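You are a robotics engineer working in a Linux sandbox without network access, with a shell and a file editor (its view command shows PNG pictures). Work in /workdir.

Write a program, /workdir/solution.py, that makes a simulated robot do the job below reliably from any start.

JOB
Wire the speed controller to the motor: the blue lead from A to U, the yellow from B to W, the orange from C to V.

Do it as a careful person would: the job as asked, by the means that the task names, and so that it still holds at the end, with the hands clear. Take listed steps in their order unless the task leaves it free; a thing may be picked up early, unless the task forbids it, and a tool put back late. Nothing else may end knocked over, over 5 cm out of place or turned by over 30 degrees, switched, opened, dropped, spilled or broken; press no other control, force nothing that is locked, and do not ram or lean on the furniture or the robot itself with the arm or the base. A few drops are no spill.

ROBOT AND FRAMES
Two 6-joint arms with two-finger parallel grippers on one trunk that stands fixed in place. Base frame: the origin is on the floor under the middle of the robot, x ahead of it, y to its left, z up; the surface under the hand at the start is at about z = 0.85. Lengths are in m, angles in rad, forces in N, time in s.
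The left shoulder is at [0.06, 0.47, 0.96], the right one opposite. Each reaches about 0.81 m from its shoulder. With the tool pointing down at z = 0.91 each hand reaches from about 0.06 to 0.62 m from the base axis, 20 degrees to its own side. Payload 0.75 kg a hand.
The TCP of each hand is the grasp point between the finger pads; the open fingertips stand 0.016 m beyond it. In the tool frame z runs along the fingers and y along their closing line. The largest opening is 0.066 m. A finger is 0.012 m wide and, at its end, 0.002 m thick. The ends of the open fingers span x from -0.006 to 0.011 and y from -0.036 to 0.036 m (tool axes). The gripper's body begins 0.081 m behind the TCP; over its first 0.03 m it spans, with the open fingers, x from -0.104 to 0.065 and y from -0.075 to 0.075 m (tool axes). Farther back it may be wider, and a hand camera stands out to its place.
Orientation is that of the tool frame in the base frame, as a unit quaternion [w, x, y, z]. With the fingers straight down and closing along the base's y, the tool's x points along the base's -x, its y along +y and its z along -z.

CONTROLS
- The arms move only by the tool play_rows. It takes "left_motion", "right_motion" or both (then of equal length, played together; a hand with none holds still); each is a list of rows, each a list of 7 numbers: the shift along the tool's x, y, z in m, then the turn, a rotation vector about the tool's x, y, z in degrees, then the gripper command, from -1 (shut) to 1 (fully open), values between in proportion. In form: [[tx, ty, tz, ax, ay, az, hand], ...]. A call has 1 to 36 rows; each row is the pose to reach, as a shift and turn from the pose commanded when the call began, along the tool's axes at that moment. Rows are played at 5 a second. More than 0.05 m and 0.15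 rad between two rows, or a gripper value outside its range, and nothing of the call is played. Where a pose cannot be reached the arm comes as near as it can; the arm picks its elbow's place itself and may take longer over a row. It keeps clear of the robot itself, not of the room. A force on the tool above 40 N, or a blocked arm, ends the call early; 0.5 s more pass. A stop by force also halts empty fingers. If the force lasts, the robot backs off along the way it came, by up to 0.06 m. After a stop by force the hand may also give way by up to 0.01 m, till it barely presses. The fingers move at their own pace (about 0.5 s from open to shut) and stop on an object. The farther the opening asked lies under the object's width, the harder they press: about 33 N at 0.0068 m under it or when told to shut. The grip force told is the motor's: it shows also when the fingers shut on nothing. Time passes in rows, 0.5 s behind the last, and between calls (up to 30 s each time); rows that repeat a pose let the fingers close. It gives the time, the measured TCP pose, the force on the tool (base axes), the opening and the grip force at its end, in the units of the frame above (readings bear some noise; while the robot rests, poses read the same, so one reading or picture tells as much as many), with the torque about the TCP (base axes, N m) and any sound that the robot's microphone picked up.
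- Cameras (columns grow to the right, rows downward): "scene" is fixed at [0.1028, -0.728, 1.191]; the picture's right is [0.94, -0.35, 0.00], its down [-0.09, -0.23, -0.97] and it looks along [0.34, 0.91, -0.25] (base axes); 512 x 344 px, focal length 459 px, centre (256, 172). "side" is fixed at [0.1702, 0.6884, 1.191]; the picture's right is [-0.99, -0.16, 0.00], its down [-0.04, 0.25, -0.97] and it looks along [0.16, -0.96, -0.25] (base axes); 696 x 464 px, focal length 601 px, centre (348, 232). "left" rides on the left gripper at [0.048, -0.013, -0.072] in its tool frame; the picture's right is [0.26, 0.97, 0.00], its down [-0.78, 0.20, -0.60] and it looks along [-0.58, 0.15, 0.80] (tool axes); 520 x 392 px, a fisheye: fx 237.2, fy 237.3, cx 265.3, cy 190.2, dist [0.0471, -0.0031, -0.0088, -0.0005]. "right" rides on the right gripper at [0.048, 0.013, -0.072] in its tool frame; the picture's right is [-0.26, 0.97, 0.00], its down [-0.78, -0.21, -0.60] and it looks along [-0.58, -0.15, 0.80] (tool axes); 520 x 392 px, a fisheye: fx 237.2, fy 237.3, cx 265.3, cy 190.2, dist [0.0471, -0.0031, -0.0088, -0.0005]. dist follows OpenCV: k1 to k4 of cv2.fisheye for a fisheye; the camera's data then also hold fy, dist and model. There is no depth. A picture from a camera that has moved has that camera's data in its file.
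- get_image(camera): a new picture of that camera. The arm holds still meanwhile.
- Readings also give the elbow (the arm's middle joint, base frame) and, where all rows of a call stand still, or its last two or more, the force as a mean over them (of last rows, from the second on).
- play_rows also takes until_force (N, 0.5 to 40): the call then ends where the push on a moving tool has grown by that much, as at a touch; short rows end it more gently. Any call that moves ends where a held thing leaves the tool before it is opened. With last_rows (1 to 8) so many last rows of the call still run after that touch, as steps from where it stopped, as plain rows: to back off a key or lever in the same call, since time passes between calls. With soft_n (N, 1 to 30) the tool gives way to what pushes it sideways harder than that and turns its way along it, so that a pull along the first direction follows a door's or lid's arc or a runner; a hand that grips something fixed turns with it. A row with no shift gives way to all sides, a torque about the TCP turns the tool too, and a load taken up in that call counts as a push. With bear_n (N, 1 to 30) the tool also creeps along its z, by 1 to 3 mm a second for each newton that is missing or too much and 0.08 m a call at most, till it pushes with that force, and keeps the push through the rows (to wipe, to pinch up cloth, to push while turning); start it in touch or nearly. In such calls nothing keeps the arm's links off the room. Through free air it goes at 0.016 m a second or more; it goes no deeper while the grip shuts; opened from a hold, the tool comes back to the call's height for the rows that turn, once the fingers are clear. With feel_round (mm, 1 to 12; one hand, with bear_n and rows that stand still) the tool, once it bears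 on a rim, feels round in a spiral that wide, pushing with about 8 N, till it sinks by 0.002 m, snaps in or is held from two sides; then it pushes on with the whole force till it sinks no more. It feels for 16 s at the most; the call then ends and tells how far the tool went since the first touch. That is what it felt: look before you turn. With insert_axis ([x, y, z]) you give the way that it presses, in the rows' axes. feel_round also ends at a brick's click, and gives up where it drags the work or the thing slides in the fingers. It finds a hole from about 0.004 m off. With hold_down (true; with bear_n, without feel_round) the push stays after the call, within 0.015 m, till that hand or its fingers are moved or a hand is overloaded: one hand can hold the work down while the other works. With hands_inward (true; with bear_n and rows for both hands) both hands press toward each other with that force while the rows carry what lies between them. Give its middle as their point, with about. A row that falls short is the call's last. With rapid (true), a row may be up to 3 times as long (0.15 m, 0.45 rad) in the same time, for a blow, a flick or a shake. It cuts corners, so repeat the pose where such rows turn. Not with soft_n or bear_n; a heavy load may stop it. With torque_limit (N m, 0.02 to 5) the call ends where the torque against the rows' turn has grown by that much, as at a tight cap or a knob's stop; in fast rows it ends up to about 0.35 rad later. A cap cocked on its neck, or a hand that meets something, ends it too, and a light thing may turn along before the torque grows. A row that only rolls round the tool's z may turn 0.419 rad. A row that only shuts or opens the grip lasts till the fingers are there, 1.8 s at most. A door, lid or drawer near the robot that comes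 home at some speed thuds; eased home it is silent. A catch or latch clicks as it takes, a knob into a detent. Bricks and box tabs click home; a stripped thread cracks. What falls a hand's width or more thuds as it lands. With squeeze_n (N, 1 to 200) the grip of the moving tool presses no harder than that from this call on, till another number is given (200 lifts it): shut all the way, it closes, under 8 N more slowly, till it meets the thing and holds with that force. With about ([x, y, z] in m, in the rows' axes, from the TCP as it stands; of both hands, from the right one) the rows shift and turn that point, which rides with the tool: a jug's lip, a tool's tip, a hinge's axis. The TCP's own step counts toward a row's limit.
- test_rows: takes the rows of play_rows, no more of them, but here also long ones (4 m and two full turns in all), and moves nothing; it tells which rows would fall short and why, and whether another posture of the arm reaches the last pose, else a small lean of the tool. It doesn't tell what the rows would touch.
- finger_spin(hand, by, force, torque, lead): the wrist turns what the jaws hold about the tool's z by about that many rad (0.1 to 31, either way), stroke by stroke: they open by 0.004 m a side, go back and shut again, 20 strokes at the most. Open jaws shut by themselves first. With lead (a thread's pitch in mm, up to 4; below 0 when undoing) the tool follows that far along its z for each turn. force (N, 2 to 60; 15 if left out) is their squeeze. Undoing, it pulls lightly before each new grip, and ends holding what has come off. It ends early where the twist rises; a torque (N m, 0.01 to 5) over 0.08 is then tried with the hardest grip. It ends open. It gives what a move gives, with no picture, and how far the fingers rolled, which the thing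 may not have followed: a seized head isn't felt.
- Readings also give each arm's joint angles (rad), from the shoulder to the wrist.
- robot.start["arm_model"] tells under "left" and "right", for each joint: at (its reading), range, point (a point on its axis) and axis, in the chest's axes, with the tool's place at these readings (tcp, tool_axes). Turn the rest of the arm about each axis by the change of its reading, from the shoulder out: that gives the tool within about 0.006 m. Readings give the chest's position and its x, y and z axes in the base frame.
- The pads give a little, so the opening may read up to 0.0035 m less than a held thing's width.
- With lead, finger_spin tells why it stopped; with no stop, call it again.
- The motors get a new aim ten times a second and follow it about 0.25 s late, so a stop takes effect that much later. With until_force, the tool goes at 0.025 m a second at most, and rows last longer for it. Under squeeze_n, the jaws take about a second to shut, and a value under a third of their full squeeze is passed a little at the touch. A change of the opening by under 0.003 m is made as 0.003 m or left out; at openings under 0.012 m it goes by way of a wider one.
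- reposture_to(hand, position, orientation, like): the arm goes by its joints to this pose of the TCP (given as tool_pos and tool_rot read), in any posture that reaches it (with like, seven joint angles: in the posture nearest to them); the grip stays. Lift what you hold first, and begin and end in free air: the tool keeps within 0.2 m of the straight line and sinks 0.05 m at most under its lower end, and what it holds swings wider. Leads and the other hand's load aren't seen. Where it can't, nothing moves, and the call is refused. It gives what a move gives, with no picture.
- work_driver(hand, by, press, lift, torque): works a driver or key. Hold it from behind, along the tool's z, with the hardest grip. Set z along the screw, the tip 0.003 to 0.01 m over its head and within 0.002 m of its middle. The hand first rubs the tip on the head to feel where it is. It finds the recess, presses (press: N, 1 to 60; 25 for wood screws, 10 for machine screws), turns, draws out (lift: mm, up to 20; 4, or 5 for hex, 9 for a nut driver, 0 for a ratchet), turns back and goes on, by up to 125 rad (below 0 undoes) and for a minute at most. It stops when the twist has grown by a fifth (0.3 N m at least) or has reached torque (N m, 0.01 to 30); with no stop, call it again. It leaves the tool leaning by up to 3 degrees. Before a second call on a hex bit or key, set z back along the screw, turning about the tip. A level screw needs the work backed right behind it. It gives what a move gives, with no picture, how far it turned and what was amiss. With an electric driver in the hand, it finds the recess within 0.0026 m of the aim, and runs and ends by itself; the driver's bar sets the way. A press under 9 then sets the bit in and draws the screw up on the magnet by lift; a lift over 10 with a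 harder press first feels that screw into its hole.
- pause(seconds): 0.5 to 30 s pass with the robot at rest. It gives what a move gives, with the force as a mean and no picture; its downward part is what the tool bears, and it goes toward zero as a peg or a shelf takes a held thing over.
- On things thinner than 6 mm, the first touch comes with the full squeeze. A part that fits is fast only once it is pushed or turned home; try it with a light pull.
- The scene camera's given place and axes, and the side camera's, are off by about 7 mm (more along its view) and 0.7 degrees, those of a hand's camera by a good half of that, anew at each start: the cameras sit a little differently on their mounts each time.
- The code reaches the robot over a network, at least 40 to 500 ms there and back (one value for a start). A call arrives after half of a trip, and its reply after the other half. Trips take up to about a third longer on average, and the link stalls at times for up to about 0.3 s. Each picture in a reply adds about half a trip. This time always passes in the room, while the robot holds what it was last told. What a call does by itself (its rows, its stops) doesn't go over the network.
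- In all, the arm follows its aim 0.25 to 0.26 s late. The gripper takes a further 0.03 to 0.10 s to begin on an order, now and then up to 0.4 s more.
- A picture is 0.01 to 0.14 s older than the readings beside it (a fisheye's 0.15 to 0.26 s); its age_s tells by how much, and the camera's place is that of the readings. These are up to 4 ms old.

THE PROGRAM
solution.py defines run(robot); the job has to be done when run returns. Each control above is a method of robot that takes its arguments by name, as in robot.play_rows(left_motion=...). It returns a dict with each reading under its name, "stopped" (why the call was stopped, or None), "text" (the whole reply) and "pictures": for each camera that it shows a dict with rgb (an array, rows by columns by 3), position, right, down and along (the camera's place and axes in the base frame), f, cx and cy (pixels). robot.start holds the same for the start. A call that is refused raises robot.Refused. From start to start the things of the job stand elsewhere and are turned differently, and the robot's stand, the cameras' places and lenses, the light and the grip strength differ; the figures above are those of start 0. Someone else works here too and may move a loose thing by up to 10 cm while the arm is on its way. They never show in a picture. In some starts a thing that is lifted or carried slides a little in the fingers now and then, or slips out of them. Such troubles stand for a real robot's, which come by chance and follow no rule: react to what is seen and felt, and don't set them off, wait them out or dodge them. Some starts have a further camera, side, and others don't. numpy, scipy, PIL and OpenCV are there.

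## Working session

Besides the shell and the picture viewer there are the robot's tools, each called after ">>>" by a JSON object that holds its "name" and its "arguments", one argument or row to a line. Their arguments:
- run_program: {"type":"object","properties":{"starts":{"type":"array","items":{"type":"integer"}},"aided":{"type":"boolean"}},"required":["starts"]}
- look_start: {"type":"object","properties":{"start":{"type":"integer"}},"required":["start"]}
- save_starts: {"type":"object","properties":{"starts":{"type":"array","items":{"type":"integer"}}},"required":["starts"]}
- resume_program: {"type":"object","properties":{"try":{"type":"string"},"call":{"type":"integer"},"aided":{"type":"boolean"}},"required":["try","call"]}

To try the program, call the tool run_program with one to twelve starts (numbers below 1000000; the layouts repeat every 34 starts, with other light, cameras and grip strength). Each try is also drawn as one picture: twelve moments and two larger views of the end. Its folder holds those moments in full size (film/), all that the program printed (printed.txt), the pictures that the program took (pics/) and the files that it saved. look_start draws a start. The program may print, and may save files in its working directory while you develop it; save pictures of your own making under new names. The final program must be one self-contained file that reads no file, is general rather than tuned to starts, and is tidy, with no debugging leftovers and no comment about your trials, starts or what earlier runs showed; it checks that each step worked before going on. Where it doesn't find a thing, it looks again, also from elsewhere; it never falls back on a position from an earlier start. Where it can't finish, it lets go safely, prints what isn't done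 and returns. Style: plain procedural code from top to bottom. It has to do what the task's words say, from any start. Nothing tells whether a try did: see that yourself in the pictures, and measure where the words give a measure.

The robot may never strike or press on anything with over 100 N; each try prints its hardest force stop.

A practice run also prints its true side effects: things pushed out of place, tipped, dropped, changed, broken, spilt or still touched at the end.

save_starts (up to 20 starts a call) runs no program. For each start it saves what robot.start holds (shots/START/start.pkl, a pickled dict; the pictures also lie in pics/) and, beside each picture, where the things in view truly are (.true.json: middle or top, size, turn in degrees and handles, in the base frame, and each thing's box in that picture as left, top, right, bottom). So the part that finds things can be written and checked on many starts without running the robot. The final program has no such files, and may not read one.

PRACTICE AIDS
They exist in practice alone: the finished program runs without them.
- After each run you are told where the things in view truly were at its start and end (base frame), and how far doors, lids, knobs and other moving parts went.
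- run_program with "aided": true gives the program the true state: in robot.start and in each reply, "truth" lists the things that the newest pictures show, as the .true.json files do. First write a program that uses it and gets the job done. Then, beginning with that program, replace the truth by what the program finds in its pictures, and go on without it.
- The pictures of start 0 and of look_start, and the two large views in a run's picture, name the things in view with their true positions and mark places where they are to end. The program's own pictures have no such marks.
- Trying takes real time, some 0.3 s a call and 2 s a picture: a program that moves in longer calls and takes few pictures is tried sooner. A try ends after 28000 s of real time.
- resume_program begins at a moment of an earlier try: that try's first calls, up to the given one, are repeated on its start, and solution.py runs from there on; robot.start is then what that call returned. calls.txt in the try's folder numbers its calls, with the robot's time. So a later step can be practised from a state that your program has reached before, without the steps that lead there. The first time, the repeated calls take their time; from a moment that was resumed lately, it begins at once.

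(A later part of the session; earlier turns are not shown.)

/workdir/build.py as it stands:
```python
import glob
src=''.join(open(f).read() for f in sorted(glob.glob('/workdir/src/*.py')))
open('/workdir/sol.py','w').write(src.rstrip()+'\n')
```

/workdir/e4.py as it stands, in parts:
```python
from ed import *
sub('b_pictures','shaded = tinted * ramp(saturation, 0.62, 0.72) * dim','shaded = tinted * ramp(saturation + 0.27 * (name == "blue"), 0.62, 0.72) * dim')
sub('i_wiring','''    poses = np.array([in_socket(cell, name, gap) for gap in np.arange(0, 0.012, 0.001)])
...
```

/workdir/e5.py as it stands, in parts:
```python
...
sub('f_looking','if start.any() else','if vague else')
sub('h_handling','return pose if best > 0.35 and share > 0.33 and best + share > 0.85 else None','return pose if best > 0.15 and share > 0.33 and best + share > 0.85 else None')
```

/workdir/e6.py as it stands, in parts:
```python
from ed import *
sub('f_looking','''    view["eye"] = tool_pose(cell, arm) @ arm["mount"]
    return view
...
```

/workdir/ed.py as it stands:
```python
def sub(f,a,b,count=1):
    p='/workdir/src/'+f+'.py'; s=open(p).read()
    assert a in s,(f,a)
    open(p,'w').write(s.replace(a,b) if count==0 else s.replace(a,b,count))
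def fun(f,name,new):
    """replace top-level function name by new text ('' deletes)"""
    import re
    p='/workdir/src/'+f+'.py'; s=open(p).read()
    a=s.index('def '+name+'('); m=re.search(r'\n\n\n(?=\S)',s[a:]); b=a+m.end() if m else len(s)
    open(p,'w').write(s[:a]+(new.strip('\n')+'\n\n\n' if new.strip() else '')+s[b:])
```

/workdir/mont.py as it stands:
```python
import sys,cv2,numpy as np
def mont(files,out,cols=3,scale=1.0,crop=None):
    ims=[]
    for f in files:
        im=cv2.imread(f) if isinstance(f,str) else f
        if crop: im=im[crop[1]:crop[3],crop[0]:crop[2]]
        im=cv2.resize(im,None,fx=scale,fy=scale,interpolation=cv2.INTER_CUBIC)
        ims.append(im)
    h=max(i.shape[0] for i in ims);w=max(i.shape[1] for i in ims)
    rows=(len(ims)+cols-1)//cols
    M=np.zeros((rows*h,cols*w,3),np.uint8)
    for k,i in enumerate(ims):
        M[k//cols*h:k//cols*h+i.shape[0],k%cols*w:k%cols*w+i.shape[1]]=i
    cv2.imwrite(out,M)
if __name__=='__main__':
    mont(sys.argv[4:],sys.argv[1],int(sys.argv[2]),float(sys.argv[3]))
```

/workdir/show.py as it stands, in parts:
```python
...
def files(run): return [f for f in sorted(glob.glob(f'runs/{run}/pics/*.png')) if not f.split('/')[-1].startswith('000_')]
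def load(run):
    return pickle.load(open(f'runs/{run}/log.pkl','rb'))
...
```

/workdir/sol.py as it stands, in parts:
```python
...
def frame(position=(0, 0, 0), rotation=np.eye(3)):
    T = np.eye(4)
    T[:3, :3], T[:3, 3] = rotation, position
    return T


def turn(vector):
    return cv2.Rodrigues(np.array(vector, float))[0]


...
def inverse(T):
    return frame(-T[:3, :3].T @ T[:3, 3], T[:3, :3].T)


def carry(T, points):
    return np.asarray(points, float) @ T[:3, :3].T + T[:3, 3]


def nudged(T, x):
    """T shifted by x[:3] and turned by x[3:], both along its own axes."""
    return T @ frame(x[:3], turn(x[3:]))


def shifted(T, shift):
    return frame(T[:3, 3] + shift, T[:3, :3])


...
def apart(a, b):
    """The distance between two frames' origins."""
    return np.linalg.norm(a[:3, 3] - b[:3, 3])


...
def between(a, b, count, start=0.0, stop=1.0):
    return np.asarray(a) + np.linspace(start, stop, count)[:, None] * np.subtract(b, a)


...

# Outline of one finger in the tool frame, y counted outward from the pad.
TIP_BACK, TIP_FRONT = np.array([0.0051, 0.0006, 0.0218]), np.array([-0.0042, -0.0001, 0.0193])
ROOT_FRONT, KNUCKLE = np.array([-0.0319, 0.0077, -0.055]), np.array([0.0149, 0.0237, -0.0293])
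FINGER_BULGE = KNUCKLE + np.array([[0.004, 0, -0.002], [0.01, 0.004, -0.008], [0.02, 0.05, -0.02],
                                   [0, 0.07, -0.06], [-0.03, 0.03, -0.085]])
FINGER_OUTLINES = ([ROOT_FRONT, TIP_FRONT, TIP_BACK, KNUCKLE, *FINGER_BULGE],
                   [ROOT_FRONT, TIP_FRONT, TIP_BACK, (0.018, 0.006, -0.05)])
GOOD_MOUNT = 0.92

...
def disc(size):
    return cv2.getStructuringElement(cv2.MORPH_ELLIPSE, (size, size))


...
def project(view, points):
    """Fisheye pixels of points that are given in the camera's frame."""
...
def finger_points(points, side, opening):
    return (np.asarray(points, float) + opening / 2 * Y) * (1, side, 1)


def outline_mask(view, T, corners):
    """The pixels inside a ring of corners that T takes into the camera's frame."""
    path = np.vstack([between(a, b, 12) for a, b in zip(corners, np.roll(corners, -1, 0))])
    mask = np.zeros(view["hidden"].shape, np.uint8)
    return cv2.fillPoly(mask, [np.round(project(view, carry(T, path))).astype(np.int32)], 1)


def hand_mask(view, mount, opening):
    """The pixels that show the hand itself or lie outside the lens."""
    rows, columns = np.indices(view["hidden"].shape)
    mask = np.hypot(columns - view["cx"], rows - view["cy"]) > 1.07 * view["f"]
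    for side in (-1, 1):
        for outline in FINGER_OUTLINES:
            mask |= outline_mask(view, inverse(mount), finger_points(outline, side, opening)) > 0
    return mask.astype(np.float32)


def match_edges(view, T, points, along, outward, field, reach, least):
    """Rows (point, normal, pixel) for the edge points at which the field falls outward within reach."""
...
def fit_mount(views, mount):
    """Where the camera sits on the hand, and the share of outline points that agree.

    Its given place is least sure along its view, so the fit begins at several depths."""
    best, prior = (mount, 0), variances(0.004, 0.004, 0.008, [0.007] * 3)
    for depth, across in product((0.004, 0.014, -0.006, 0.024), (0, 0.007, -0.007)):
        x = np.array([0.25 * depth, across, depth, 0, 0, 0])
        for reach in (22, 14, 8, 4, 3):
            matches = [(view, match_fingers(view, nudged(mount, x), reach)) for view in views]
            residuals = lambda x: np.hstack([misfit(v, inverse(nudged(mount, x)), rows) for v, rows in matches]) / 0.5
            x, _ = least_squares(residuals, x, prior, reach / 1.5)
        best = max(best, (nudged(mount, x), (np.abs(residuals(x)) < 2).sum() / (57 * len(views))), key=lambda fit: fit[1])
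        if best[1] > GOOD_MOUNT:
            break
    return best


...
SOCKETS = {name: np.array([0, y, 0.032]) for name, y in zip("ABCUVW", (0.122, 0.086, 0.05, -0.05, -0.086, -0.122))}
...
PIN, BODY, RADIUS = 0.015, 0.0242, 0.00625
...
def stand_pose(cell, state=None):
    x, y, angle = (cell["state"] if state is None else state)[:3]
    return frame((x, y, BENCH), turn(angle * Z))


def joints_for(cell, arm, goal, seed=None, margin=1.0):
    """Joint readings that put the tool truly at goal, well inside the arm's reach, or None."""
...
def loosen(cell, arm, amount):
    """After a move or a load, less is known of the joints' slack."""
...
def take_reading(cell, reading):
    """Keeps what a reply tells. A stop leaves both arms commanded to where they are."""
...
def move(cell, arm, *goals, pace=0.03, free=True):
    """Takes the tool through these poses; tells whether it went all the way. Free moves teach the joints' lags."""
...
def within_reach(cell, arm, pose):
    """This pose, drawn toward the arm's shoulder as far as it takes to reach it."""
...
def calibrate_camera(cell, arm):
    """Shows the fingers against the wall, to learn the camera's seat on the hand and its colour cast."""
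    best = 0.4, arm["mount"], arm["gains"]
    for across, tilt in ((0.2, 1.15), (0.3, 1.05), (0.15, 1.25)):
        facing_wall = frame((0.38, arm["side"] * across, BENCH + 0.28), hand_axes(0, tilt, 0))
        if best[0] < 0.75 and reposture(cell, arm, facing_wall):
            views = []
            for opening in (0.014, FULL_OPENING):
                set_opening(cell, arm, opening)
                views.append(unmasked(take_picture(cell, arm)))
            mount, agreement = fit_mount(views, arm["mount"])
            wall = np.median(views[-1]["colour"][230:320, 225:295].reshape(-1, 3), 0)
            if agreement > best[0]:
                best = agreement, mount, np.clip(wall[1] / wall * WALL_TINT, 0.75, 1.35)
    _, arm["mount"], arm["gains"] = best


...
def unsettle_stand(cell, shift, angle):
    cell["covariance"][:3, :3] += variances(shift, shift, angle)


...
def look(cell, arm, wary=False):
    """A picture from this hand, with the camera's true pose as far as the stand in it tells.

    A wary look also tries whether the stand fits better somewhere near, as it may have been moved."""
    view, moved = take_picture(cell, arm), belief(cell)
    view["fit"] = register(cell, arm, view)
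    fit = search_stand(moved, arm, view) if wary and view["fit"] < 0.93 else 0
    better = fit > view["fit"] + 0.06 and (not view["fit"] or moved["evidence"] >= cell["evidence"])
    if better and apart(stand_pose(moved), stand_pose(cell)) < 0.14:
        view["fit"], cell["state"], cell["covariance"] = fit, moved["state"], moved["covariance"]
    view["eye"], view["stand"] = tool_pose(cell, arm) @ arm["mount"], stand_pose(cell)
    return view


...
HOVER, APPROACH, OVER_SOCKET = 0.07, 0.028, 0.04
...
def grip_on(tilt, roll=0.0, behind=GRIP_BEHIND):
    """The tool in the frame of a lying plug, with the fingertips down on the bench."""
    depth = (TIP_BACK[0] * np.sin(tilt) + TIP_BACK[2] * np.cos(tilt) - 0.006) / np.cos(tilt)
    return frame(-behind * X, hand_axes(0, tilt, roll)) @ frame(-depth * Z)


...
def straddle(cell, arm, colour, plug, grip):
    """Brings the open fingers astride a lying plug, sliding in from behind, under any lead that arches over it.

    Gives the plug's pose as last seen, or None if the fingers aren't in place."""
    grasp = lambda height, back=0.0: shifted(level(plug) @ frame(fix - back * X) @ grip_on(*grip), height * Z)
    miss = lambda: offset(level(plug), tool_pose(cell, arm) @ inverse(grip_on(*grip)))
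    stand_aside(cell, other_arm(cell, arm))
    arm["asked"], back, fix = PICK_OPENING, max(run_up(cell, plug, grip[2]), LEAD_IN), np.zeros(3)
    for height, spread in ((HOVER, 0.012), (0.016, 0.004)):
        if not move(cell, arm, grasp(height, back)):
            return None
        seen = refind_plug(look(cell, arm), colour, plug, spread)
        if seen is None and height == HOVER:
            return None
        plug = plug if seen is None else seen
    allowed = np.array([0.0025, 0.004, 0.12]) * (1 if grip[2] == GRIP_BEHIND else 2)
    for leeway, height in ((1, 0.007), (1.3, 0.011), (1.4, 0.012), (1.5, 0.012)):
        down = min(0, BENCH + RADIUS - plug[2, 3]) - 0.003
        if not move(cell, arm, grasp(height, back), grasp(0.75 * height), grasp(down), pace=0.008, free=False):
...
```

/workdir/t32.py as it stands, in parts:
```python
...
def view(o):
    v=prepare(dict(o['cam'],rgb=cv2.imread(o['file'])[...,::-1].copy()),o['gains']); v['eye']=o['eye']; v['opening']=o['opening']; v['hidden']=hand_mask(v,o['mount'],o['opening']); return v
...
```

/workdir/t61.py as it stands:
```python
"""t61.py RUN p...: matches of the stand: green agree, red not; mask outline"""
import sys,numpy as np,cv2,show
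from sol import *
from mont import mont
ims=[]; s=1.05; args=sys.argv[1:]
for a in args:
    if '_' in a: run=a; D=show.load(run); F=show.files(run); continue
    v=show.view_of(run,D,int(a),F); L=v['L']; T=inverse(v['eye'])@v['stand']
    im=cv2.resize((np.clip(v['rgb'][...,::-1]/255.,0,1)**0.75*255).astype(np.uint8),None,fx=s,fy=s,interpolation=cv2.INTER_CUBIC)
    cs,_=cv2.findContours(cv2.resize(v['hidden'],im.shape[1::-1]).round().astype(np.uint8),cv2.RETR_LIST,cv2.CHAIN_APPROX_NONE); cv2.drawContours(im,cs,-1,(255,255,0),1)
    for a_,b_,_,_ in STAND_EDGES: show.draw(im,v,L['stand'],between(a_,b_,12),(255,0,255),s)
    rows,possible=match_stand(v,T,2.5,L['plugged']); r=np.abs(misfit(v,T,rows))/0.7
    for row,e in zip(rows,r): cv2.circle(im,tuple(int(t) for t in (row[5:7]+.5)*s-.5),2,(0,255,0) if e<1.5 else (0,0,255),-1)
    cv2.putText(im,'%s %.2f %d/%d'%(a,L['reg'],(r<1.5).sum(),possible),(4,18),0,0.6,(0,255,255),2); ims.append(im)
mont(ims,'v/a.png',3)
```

View /workdir/v/a.png

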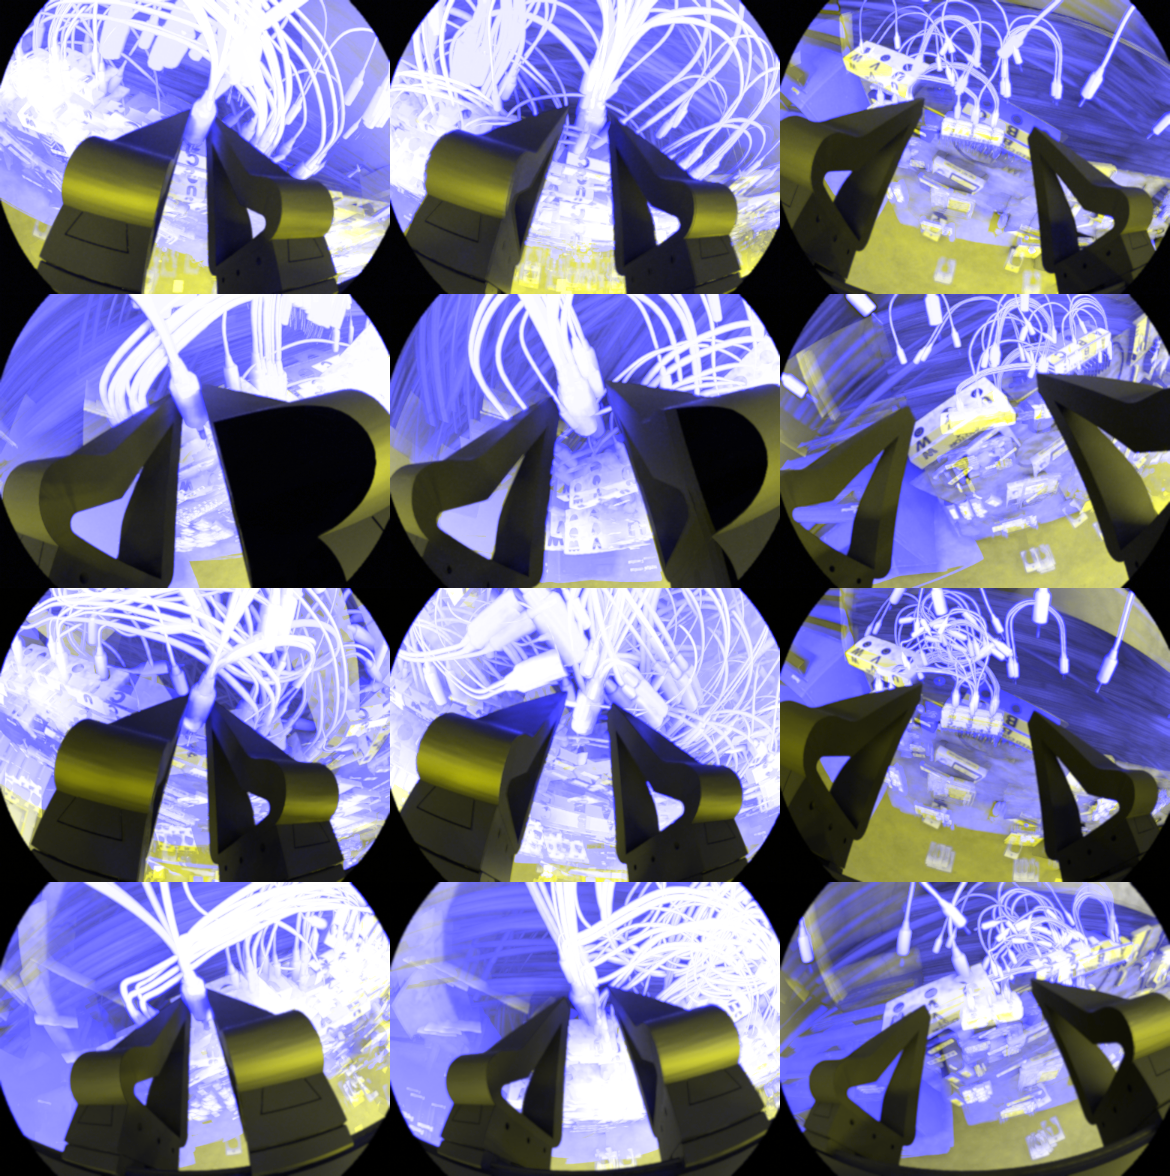

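```bash
cd /workdir && cat > t63.py <<'E'
import pickle,numpy as np,cv2
from scipy.optimize import minimize
from sol import *
from mont import mont
np.set_printoptions(precision=1,suppress=True,linewidth=200)
R=pickle.load(open('t62.pkl','rb')); R=[r for r in R if r['opening']<0.03][::2]+[r for r in R if r['opening']>0.03][::5]+[r for r in R if '2017' in r['run'] and r['hand']=='right']
A=np.linspace(0,2*np.pi,16,endpoint=False)
def solids(p):
    cx,cz,r,y0,y1,bx,by,bz=p/1000
    cyl=np.array([(cx+r*np.cos(a),y,cz+r*np.sin(a)) for a in A for y in np.linspace(y0,y1,4)])
    box=np.array([q for y,yy in ((y0,y0),(y1,by)) for q in between((cx,y,cz),(bx,yy,bz),6)]+[(-0.0319,y,-0.055) for y in (0.0077,y1)])
    return cyl,box
for r in R:
    v=dict(r['meta'],hidden=np.zeros(r['chroma'].shape,np.float32)); r['v']=v; m=np.zeros(v['hidden'].shape,np.uint8)
    for side in (-1,1):
        for o in ([ROOT_FRONT,TIP_FRONT,TIP_BACK,KNUCKLE,(0.01,0.02,-0.05)],FINGER_OUTLINES[1]): m|=outline_mask(v,inverse(r['mount']),finger_points(o,side,r['opening']))
    r['base']=m; rows,cols=np.indices(m.shape)
    r['care']=(np.hypot(cols-v['cx'],rows-v['cy'])<1.07*v['f'])&(rows<330)
    r['is']=(r['chroma']<20)&(cv2.erode(r['bright'],disc(3))<170)
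def mask(r,p):
    m=r['base'].copy()
    for s in solids(p):
        for side in (-1,1):
            px=project(r['v'],carry(inverse(r['mount']),finger_points(s,side,r['opening'])))
            cv2.fillConvexPoly(m,cv2.convexHull(np.round(px*8).astype(np.int32)),1,cv2.LINE_8,3)
    return m>0
def cost(p): return np.mean([((m&~r['is'])&r['care']).sum()+3*((~m&r['is'])&r['care']).sum() for r in R for m in [mask(r,p)]])
best=None
for p0 in ([15,-45,10,5,25,-5,30,-85],[20,-50,8,5,25,5,25,-80]):
    o=minimize(cost,np.array(p0,float),method='Nelder-Mead',options=dict(maxfev=500,initial_simplex=np.vstack([p0,p0+4*np.eye(8)]))); print(o.x,o.fun,flush=True)
    if best is None or o.fun<best.fun: best=o
ims=[]
for r in R[::4][:9]+R[-3:]:
    im=np.dstack([np.clip(r['chroma']*6.,0,255).astype(np.uint8),r['bright'],r['bright']]); cs,_=cv2.findContours(mask(r,best.x).astype(np.uint8),cv2.RETR_LIST,cv2.CHAIN_APPROX_NONE); cv2.drawContours(im,cs,-1,(0,0,255),1); ims.append(cv2.resize(im,None,fx=0.75,fy=0.75,interpolation=cv2.INTER_AREA))
mont(ims,'v/a.png',4)
E
time python3 t63.py
```

```text
[  14.7  -46.4    9.7   12.8   26.5   11.6   39.7 -110.2] 10771.714285714286
[  14.6  -46.2    9.6    8.7   26.6   14.5   34.1 -103.7] 10704.047619047618
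real	0m23.425s
user	0m23.194s
sys	0m0.140s
```

View /workdir/v/a.png

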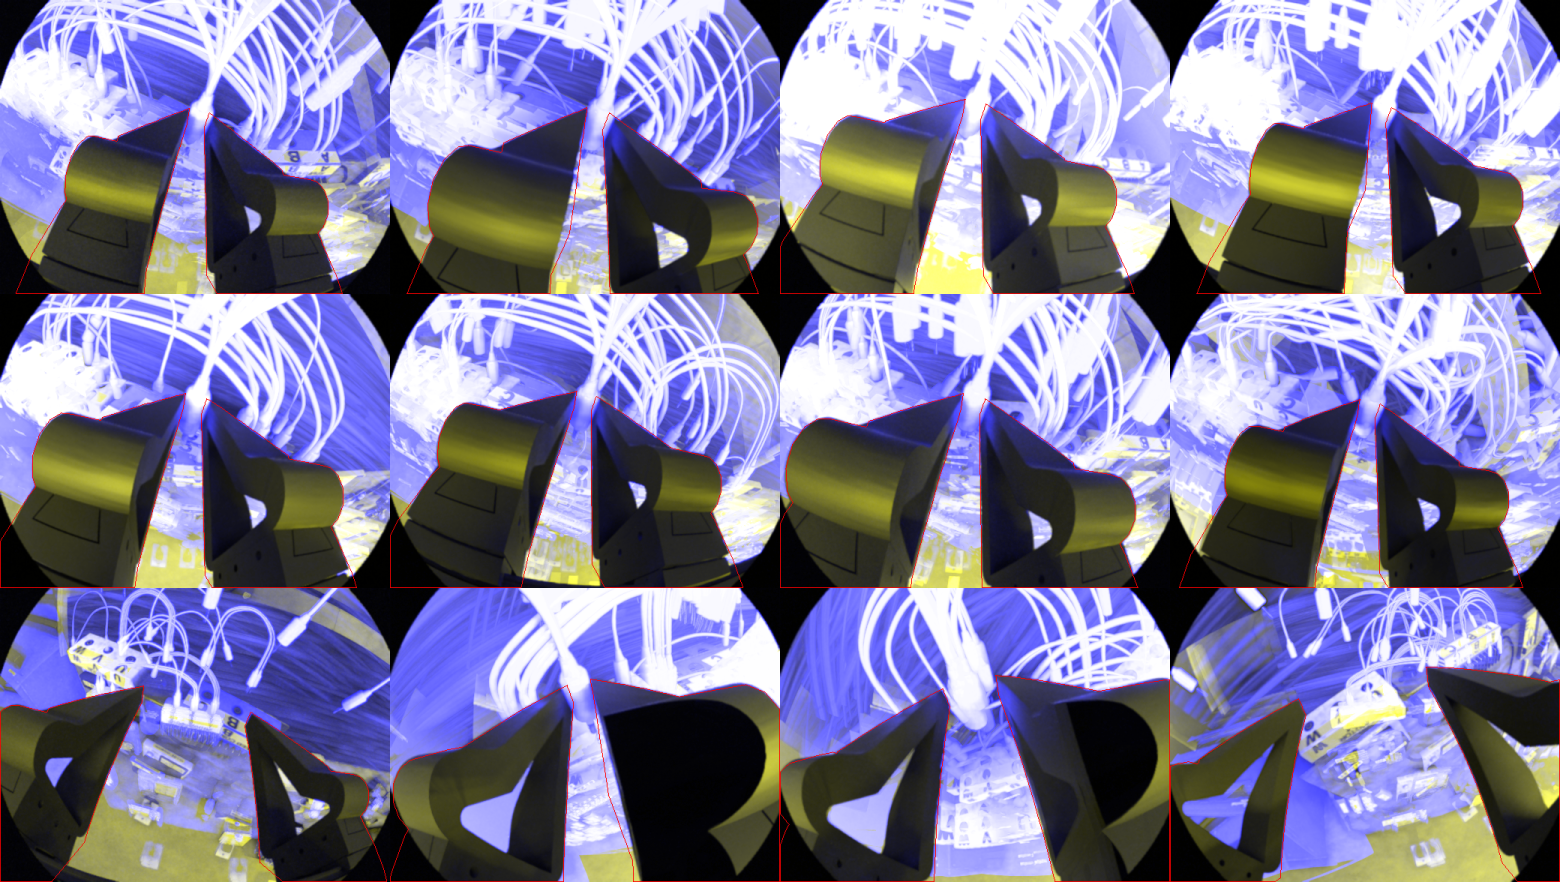

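```bash
cd /workdir && cp sol.py /tmp/sol_old.py && cat > /tmp/e.py <<'E'
from ed import *
import re
p='/workdir/src/b_pictures.py'; s=open(p).read()
a=s.index('FINGER_BULGE ='); b=s.index('GOOD_MOUNT =')
s=s[:a]+'''BLADE = [ROOT_FRONT, TIP_FRONT, TIP_BACK, KNUCKLE, (0.018, 0.006, -0.05)]
ROLL = [(0.0146 + 0.01 * np.cos(angle), y, -0.0462 + 0.01 * np.sin(angle))
        for angle in np.arange(0, 6.2, 0.4) for y in (0.011, 0.027)]
LINK = [(0.015, 0.011, -0.046), (0.015, 0.027, -0.046), (0.015, 0.035, -0.104), (0.015, 0.011, -0.104),
        ROOT_FRONT, (-0.032, 0.027, -0.055)]
'''+s[b:]
open(p,'w').write(s)
sub('b_pictures','# Outline of one finger in the tool frame, y counted outward from the pad.','# Corners of one finger\'s parts in the tool frame, y counted outward from the pad.')
fun('b_pictures','outline_mask','')
fun('b_pictures','hand_mask','''
def hand_mask(view, mount, opening):
    """The pixels that show the hand itself or lie outside the lens."""
    rows, columns = np.indices(view["hidden"].shape)
    mask = np.uint8(np.hypot(columns - view["cx"], rows - view["cy"]) > 1.07 * view["f"])
    for side, part in product((-1, 1), (BLADE, ROLL, LINK)):
        corners = carry(inverse(mount), finger_points(part, side, opening))
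        edges = np.vstack([between(a, b, 8) for a, b in zip(corners, np.roll(corners, -1, 0))])
        cv2.fillConvexPoly(mask, cv2.convexHull(np.round(project(view, edges)).astype(np.int32)), 1)
    return mask.astype(np.float32)
''')
E
PYTHONPATH=. python3 /tmp/e.py && python3 build.py && grep -n "outline_mask\|FINGER_OUT" sol.py; cat > replay.py <<'E'
"""replay.py MODULE_PATH TAG RUNS...: filter-only replay on the logged pictures"""
import sys,glob,copy,pickle,importlib.util,numpy as np,cv2
spec=importlib.util.spec_from_file_location('S',sys.argv[1]); S=importlib.util.module_from_spec(spec); spec.loader.exec_module(S)
import show
from sol import frame,turn,carry,inverse,SOCKETS,X,Y,Z,PIN
def true_tip(L,col,pose):
    st=[t for t in L['truth'] or [] if t['name']=='motor test stand']; ts=[t for t in L['truth'] or [] if t['name']==col+' plug']
    if not st or not ts: return None
    st=st[0]; t=min(ts,key=lambda t:np.linalg.norm(np.array(t['centre'])-pose[:3,3]))
    if np.linalg.norm(np.array(t['centre'])-pose[:3,3])>0.04: return None
    T=frame(np.array(st['centre'])*[1,1,0]+[0,0,0.85],turn(np.radians(st['yaw']+90)*Z))@frame(-0.032*X)
    ax=turn(np.radians(t['yaw']+90)*Z)@turn(-np.radians(t['tilt']-90)*Y)@X
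    return carry(inverse(T),np.array(t['centre'])+0.0243*ax)
class Cam:
    def get_image(s,camera): return {'pictures':{camera:s.pic}}
OUT=[]
for d in sorted(sum([glob.glob('runs/'+p+'*') for p in sys.argv[3:]],[])):
    run=d[5:]; D=show.load(run); F=show.files(run); k0,_,_,cell=D['cells'][0]; cell=copy.deepcopy(cell); cell['robot']=cam=Cam()
    looks={l['call']:l for l in D['looks']}; arms={a['hand']:a for a in cell['arms']}; last=''; pushed=False
    for i in range(k0,len(D['calls'])):
        n,k,r=D['calls'][i]
        if n!='get_image':
            h='left' if 'left_motion' in k else 'right'
            if last in('enter','push_home','press_stand') and np.linalg.norm(r[h+'_force'])>7: S.loosen(cell,arms[h],0.15)
            S.take_reading(cell,r); continue
        L=looks.get(i+1)
        if L is None: continue
        arm=arms[L['hand']]; cell['plugged']=L['plugged']
        if last=='press_stand': S.unsettle_stand(cell,0.0005,0.004)
        if L['by']=='look_from' and last!='look_from':
            S.unsettle_stand(cell,0.001,0.005)
            if pushed: S.unsettle_stand(cell,0.002,0.015); pushed=False
        pushed|=L['by']=='enter'; last=L['by']
        cam.pic=dict(D['start']['pictures'][L['hand']],rgb=cv2.imread(F[L['pic']])[...,::-1].copy()); before=cell['state'][:3].copy()
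        v=S.look(cell,arm,wary=L['by']=='insert' or L['by']=='look_from' and False)
        o=dict(run=run,pic=L['pic'],by=L['by'],hand=L['hand'],fit=v['fit'],n=cell['evidence'] if v['fit'] else 0,jump=cell['state'][:3]-before,eye=v['eye'],stand=v['stand'],gone=v.get('stand gone'))
        if L['by']=='enter' and L['fits']:
            col,pose,_=L['fits'][0]; t=true_tip(L,col,pose)
            if t is not None: o['err']=carry(inverse(v['stand'])@v['eye']@inverse(L['eye'])@pose,PIN*X)-t
        OUT.append(o)
pickle.dump(OUT,open(f'/tmp/replay_{sys.argv[2]}.pkl','wb'))
E
cat > rsum.py <<'E'
import sys,pickle,glob,numpy as np
np.set_printoptions(precision=2,suppress=True,linewidth=200)
for tag in sys.argv[1:]:
    O=sum([pickle.load(open(f,'rb')) for f in glob.glob(f'/tmp/replay_{tag}*.pkl')],[]); print('==',tag,len(O))
    print(*['%s unreg %d/%d n%d p5 %.2f;'%(b,sum(o['fit']==0 for o in S),len(S),np.median([o['n'] for o in S]),np.percentile([o['fit'] for o in S],5)) for b in ('look_from','straddle','pick','insert','press_stand','enter') for S in [[o for o in O if o['by']==b]]])
    for h in ('left','right'):
        E=np.array([o['err'] for o in O if 'err' in o and o['hand']==h])*1000
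        print(h,len(E),'mean',E.mean(0),'sd',E.std(0),'|yz|>3:',(np.abs(E[:,1:]).max(1)>3).sum(),'>4.5:',(np.abs(E[:,1:]).max(1)>4.5).sum())
    print(' big',*[f"{o['run'][:3]}_{o['run'][9:]}:{o['pic']}" for o in O if 'err' in o and np.abs(o['err'][1:]).max()>0.004])
    print(' jumps',*[f"{o['run'][:3]}_{o['run'][9:]}:{o['pic']}{o['by'][:3]}" for o in O if o['by']!='look_from' and (np.abs(o['jump'][:2]).max()>0.005 or abs(o['jump'][2])>0.02)])
    print(' insert unreg',*[f"{o['run'][:3]}_{o['run'][9:]}:{o['pic']}" for o in O if o['by']=='insert' and not o['fit'] or o['by']=='look_from' and o['fit']<0.68],'gone',*[f"{o['run'][:3]}_{o['run'][9:]}:{o['pic']}" for o in O if o['by']=='enter' and o['gone']])
E
time (OMP_NUM_THREADS=1 python3 replay.py /tmp/sol_old.py old 025 026 & OMP_NUM_THREADS=1 python3 replay.py sol.py A 025 026; wait); python3 rsum.py old A
```

```text
Still running in the background as job /tmp/bash_jobs.1000/3d9de705fa11 (pid 10795).
```

```bash
cat /tmp/bash_jobs.1000/3d9de705fa11/stdout /tmp/bash_jobs.1000/3d9de705fa11/stderr | cut -c1-900
```

```text
== old 1644
look_from unreg 0/348 n86 p5 0.82; straddle unreg 168/600 n22 p5 0.00; pick unreg 24/140 n22 p5 0.00; insert unreg 2/100 n62 p5 0.57; press_stand unreg 8/98 n53 p5 0.00; enter unreg 22/264 n31 p5 0.00;
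left 132 mean [-0.61  0.3   0.82] sd [0.81 0.7  0.76] |yz|>3: 0 >4.5: 0
right 132 mean [ 0.89  0.85 -0.63] sd [2.   1.45 1.63] |yz|>3: 14 >4.5: 8
 big 026_1003:111 026_2017:31 026_2017:32 026_2017:33 026_2017:34 026_2017:35 026_2017:36 026_2017:37 026_59:73 026_59:74
 jumps 025_11:20pre 025_22:22pre 025_22:34pre 025_32:21pre 025_33:21pre 025_8:21pre 026_2017:25pre 026_42:22pre 026_59:71ins
 insert unreg 026_1003:93 026_1003:101 gone 026_2017:29
== A 1644
look_from unreg 0/348 n86 p5 0.82; straddle unreg 109/600 n30 p5 0.00; pick unreg 6/140 n41 p5 0.74; insert unreg 0/100 n80 p5 0.67; press_stand unreg 6/98 n57 p5 0.00; enter unreg 0/264 n48 p5 0.67;
left 132 mean [-0.49  0.06  0.73] sd [0.86 1.02 0.68] |yz|>3: 3 >4.5: 0
right 132 mean [ 0.46  0.29 -0.71] sd [1.31 0.9  0.75] |yz|>3: 0 >4.5: 0
 big
 jumps 025_11:20pre 025_33:21pre 025_8:21pre 026_2017:25pre 026_4049:21pre 026_4049:32pre 026_42:22pre 026_5075:89ins
 insert unreg gone

real	10m7.927s
user	18m46.304s
sys	0m56.489s
```

```bash
cd /workdir && python3 - <<'E'
import pickle,numpy as np
np.set_printoptions(precision=1,suppress=True,linewidth=200)
O=pickle.load(open('/tmp/replay_A.pkl','rb'))
for i,o in enumerate(O):
    if o['run']=='026_start5075' and 87<=o['pic']<=93 or o['run']=='026_start59' and 70<=o['pic']<=75 or 'err' in o and np.abs(o['err'][1:]).max()>0.003: print(o['run'],o['pic'],o['by'],o['hand'],'%.2f'%o['fit'],o['n'],o['jump']*1000,o.get('err',np.zeros(0))*1000)
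for b in ('insert','enter','look_from','press_stand'): print(b,np.sort([round(o['fit']*100) for o in O if o['by']==b])[:25])
E
python3 t61.py 026_start5075 89 91 026_start59 71 73 026_start1003 111 026_start2017 33
```

```text
025_start11 106 enter left 0.71 39 [ 0.6  0.2 -0.9] [-0.2 -3.1  1.1]
025_start11 107 enter left 0.72 41 [ 0.1  0.1 -1.1] [-0.2 -3.4  0.7]
025_start11 108 enter left 0.73 41 [ 0.2  0.1 -0.6] [-0.5 -3.   0.5]
026_start5075 87 straddle left 0.82 9 [ 0.4  0.  -0.5] []
026_start5075 88 pick left 0.96 43 [ 0.8  0.3 -0.1] []
026_start5075 89 insert left 0.67 54 [  2.2   6.3 -28.8] []
026_start5075 90 press_stand right 0.71 40 [-0.9 -1.9 13.7] []
026_start5075 91 enter left 0.77 49 [ 0.6  0.1 -2.6] [-0.9 -1.8  1. ]
026_start5075 92 enter left 0.69 45 [0.4 0.  0. ] [-0.4 -2.2  0.1]
026_start5075 93 push_home left 0.64 45 [ 0.  -0.5  0.4] []
026_start59 70 pick right 0.95 36 [-0.1  0.  -1.5] []
026_start59 71 insert right 0.79 77 [-0.5 -0.7 -4.5] []
026_start59 72 press_stand left 1.00 41 [0.1 0.7 2. ] []
026_start59 73 enter right 0.83 62 [0.9 0.4 5.9] [0.8 0.2 0.3]
026_start59 74 enter right 0.90 53 [-0.2 -0.3 -2.3] [ 1.9  0.4 -1. ]
026_start59 75 push_home right 0.91 58 [-0.  -0.1 -1.1] []
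insert [59 63 65 66 67 67 68 68 71 71 72 72 72 73 74 74 75 75 75 75 76 76 77 78 79]
enter [55 60 62 63 63 64 64 65 65 66 66 66 66 67 67 67 67 68 69 69 69 69 70 71 71]
look_from [76 76 77 78 78 79 79 80 80 80 81 81 81 81 81 82 82 82 83 83 83 83 83 84 84]
press_stand [ 0  0  0  0  0  0 50 51 58 68 71 71 71 75 76 77 77 77 78 78 79 79 79 79 79]
```

View /workdir/v/a.png

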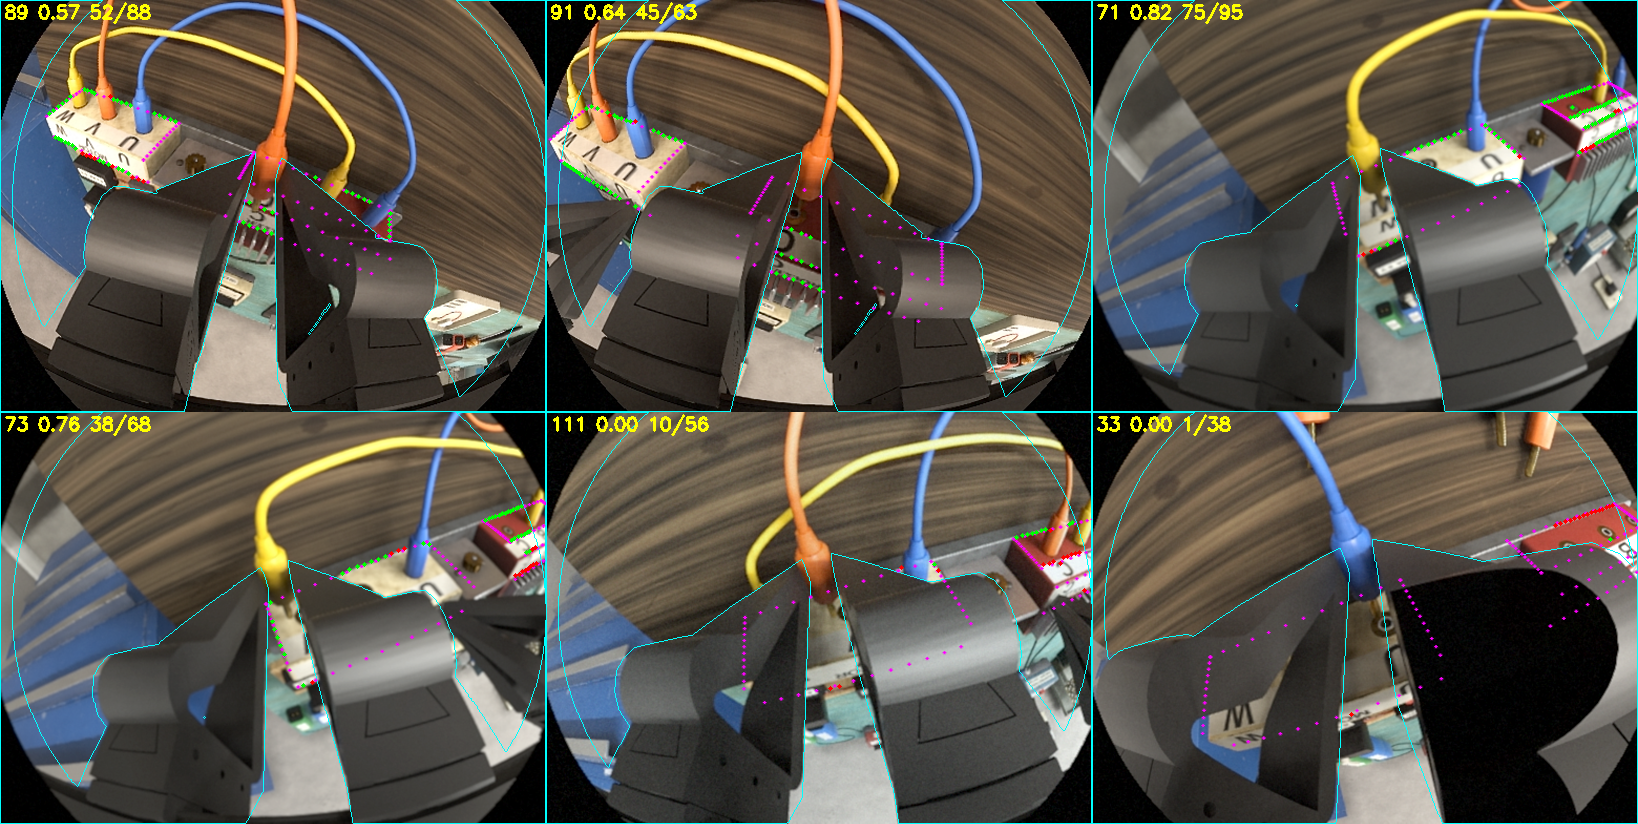

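```bash
cd /workdir && grep -n -B3 -A4 "move failed" runs/026_start83/trace.txt runs/026_start59/trace.txt | cut -c1-140; python3 - <<'E'
import pickle,copy,numpy as np
from sol import *
np.set_printoptions(precision=2,suppress=True,linewidth=200)
for run,k in (('026_start83',45),):
    D=pickle.load(open(f'runs/{run}/log.pkl','rb'))
    for n in D['notes']:
        if not n['stopped']: print(run,'play false',n['call'],n['hand'],n['q'],n['aim'])
E
```

```text
runs/026_start83/trace.txt-8-[45 p15 77s] SURVEY  stand [455.1 135.3  11.1]
runs/026_start83/trace.txt-9-[45 p15 77s]    blue (-69,52,7 5d) (-94,-122,8 -40d)
runs/026_start83/trace.txt-10-[45 p15 77s]   pick r (-94,-122,8 -40d) (0.26, 0.0) run-up 0
runs/026_start83/trace.txt:11:[46 p15 82s]       move failed right (-115,-104,94 140d) straddle
runs/026_start83/trace.txt-12-[47 p15 84s]     PICK FAILED
runs/026_start83/trace.txt-13-[51 p17 87s] SURVEY  stand [455.1 135.9  13.2]
runs/026_start83/trace.txt-14-[51 p17 87s]    blue (-69,52,7 5d) (-93,-122,8 -40d)
runs/026_start83/trace.txt-15-[51 p17 87s]   pick r (-93,-122,8 -40d) (0.26, 0.17) run-up 0
--
runs/026_start59/trace.txt-114-[459 p144 896s] SURVEY UABWC stand [509.5  49.7  68.1]
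runs/026_start59/trace.txt-115-[459 p144 896s]    orange (-143,-18,7 -71d)
runs/026_start59/trace.txt-116-[459 p144 896s]   pick r (-143,-18,7 -71d) (0.26, 0.33) run-up 0
runs/026_start59/trace.txt:117:[460 p144 901s]       move failed right (-157,7,92 104d) straddle
runs/026_start59/trace.txt-118-[461 p144 902s]     PICK FAILED
runs/026_start59/trace.txt-119-[465 p146 906s] SURVEY UABWC stand [509.3  49.6  67.4]
runs/026_start59/trace.txt-120-[465 p146 906s]    orange (-142,-18,7 -70d)
runs/026_start59/trace.txt-121-[465 p146 906s]   pick r (-142,-18,7 -70d) (0.26, 0.33) run-up 0
```

```bash
cd /workdir && cat > t64.py <<'E'
import pickle,copy,numpy as np
from sol import *
np.set_printoptions(precision=2,suppress=True,linewidth=200)
for run,k,(x,y,h),g in (('026_start83',45,(-94,-122,-40),(0.26,0)),('026_start59',459,(-143,-18,-71),(0.26,0.33))):
    D=pickle.load(open(f'runs/{run}/log.pkl','rb')); cell=[c for c in D['cells'] if c[0]<=k][-1][3]; arm=cell['arms'][1]
    for dh in (-0.5,0,0.5):
      plug=stand_pose(cell)@frame((x/1000,y/1000,0.008),turn(np.radians(h+dh)*Z))
      for back in (0,0.01):
        for height in (HOVER,0):
            goal=shifted(plug@frame(-back*X)@grip_on(*g),height*Z); print(run,dh,back,height,joints_for(cell,arm,goal,margin=0),joints_for(cell,arm,goal,margin=0.7) is not None)
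print(arm['range'].T)
E
python3 t64.py
```

```text
026_start83 -0.5 0 0.07 [ 1.13  0.99  0.35 -0.23  1.84  1.87] False
026_start83 -0.5 0 0 [ 1.13  0.93  0.7  -0.22  1.56  1.95] True
026_start83 -0.5 0.01 0.07 None False
026_start83 -0.5 0.01 0 [ 1.15  0.95  0.66 -0.22  1.59  1.96] True
026_start83 0 0 0.07 [ 1.13  0.98  0.38 -0.23  1.83  1.87] True
026_start83 0 0 0 [ 1.13  0.93  0.71 -0.22  1.56  1.94] True
026_start83 0 0.01 0.07 None False
026_start83 0 0.01 0 [ 1.15  0.95  0.67 -0.22  1.58  1.95] True
026_start83 0.5 0 0.07 [ 1.13  0.97  0.4  -0.23  1.82  1.86] True
026_start83 0.5 0 0 [ 1.13  0.93  0.71 -0.22  1.55  1.93] True
026_start83 0.5 0.01 0.07 [ 1.15  1.02  0.29 -0.23  1.87  1.86] False
026_start83 0.5 0.01 0 [ 1.15  0.94  0.68 -0.22  1.57  1.94] True
026_start59 -0.5 0 0.07 [ 1.17  0.98  0.44 -0.39  1.73  2.38] True
026_start59 -0.5 0 0 [ 1.17  0.96  0.71 -0.39  1.5   2.48] True
026_start59 -0.5 0.01 0.07 None False
026_start59 -0.5 0.01 0 [ 1.18  1.01  0.61 -0.39  1.55  2.47] True
026_start59 0 0 0.07 [ 1.17  0.97  0.46 -0.39  1.71  2.37] True
026_start59 0 0 0 [ 1.17  0.95  0.72 -0.39  1.49  2.47] True
026_start59 0 0.01 0.07 None False
026_start59 0 0.01 0 [ 1.18  1.    0.62 -0.39  1.54  2.47] True
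026_start59 0.5 0 0.07 [ 1.17  0.96  0.48 -0.39  1.7   2.37] True
026_start59 0.5 0 0 [ 1.17  0.95  0.73 -0.39  1.48  2.47] True
026_start59 0.5 0.01 0.07 None False
026_start59 0.5 0.01 0 [ 1.18  1.    0.64 -0.39  1.53  2.46] True
[[-3.05 -1.82  0.03 -3.05 -1.83 -3.05]
 [ 3.05  1.22  3.11  3.05  2.2   3.05]]
```

```bash
cd /workdir && cat > /tmp/e.py <<'E'
from ed import *
sub('h_handling','''        if not move(cell, arm, grasp(height, back)):
''','''        if not move(cell, arm, within_reach(cell, arm, grasp(height, back))):
''')
sub('f_looking','''    better = fit > view["fit"] + 0.06 and (not view["fit"] or moved["evidence"] >= cell["evidence"])
    if better and apart(stand_pose(moved), stand_pose(cell)) < 0.14:
''','''    jump = apart(stand_pose(moved), stand_pose(cell))
    better = fit > view["fit"] + (0.06 if jump > 0.015 else 0.2)
    if better and jump < 0.14 and (not view["fit"] or moved["evidence"] >= cell["evidence"]):
''')
sub('b_pictures','''        best = max(best, (nudged(mount, x), (np.abs(residuals(x)) < 2).sum() / (57 * len(views))), key=lambda fit: fit[1])
''','''        share = (np.abs(residuals(x)) < 2).sum() / (57 * len(views))
        best = (nudged(mount, x), share) if share > best[1] else best
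''')
sub('f_looking','if best[0] < 0.75 and','if best[0] < GOOD_MOUNT and')
sub('f_looking','((0.2, 1.15), (0.3, 1.05), (0.15, 1.25))','((0.2, 1.15), (0.15, 1.25), (0.3, 1.05))')
E
PYTHONPATH=. python3 /tmp/e.py && python3 build.py && awk 'length>120{print FILENAME":"FNR": "$0}' src/*.py; python3 -c "import sol"; rm -rf src_v11; cp -r src src_v11; grep -n "hidden_share\|\"hidden\"" sol.py | cut -c1-150
```

```text
165:    view["colour"], view["hidden"] = rgb, np.zeros(hue.shape, np.float32)
170:    return dict(view, hidden=0 * view["hidden"])
179:    rows, columns = np.indices(view["hidden"].shape)
202:        good &= sample(view["hidden"], found + step * normals, 1.0) < 0.1
285:    return cv2.remap(field * (1 - view["hidden"]), pixels.astype(np.float32), None, cv2.INTER_LINEAR)
318:    shown, patch = sample(view["hidden"], pixels, 1.0) < 0.1, sample(view["colour"][..., 0], pixels)
345:        possible += (sample(view["hidden"], project(view, carry(T, points)), 1.0) < 0.1).sum()
442:def hidden_share(view, plug):
444:    return sample(view["hidden"], project(view, carry(inverse(view["eye"]) @ plug, BESIDE)), 1).mean()
460:    shown = cv2.remap(view[colour] * (1 - view["hidden"]), bench_pixels(view, RADIUS), None, cv2.INTER_LINEAR)
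469:            found.append((pose, alone[tuple(peak)] * share * scores.max() * (1 - hidden_share(view, pose)) ** 2))
737:    view["hidden"] = hand_mask(view, arm["mount"], arm["opening"])
1373:    if not view["fit"] or hidden_share(view, seated) > 0.35:
```

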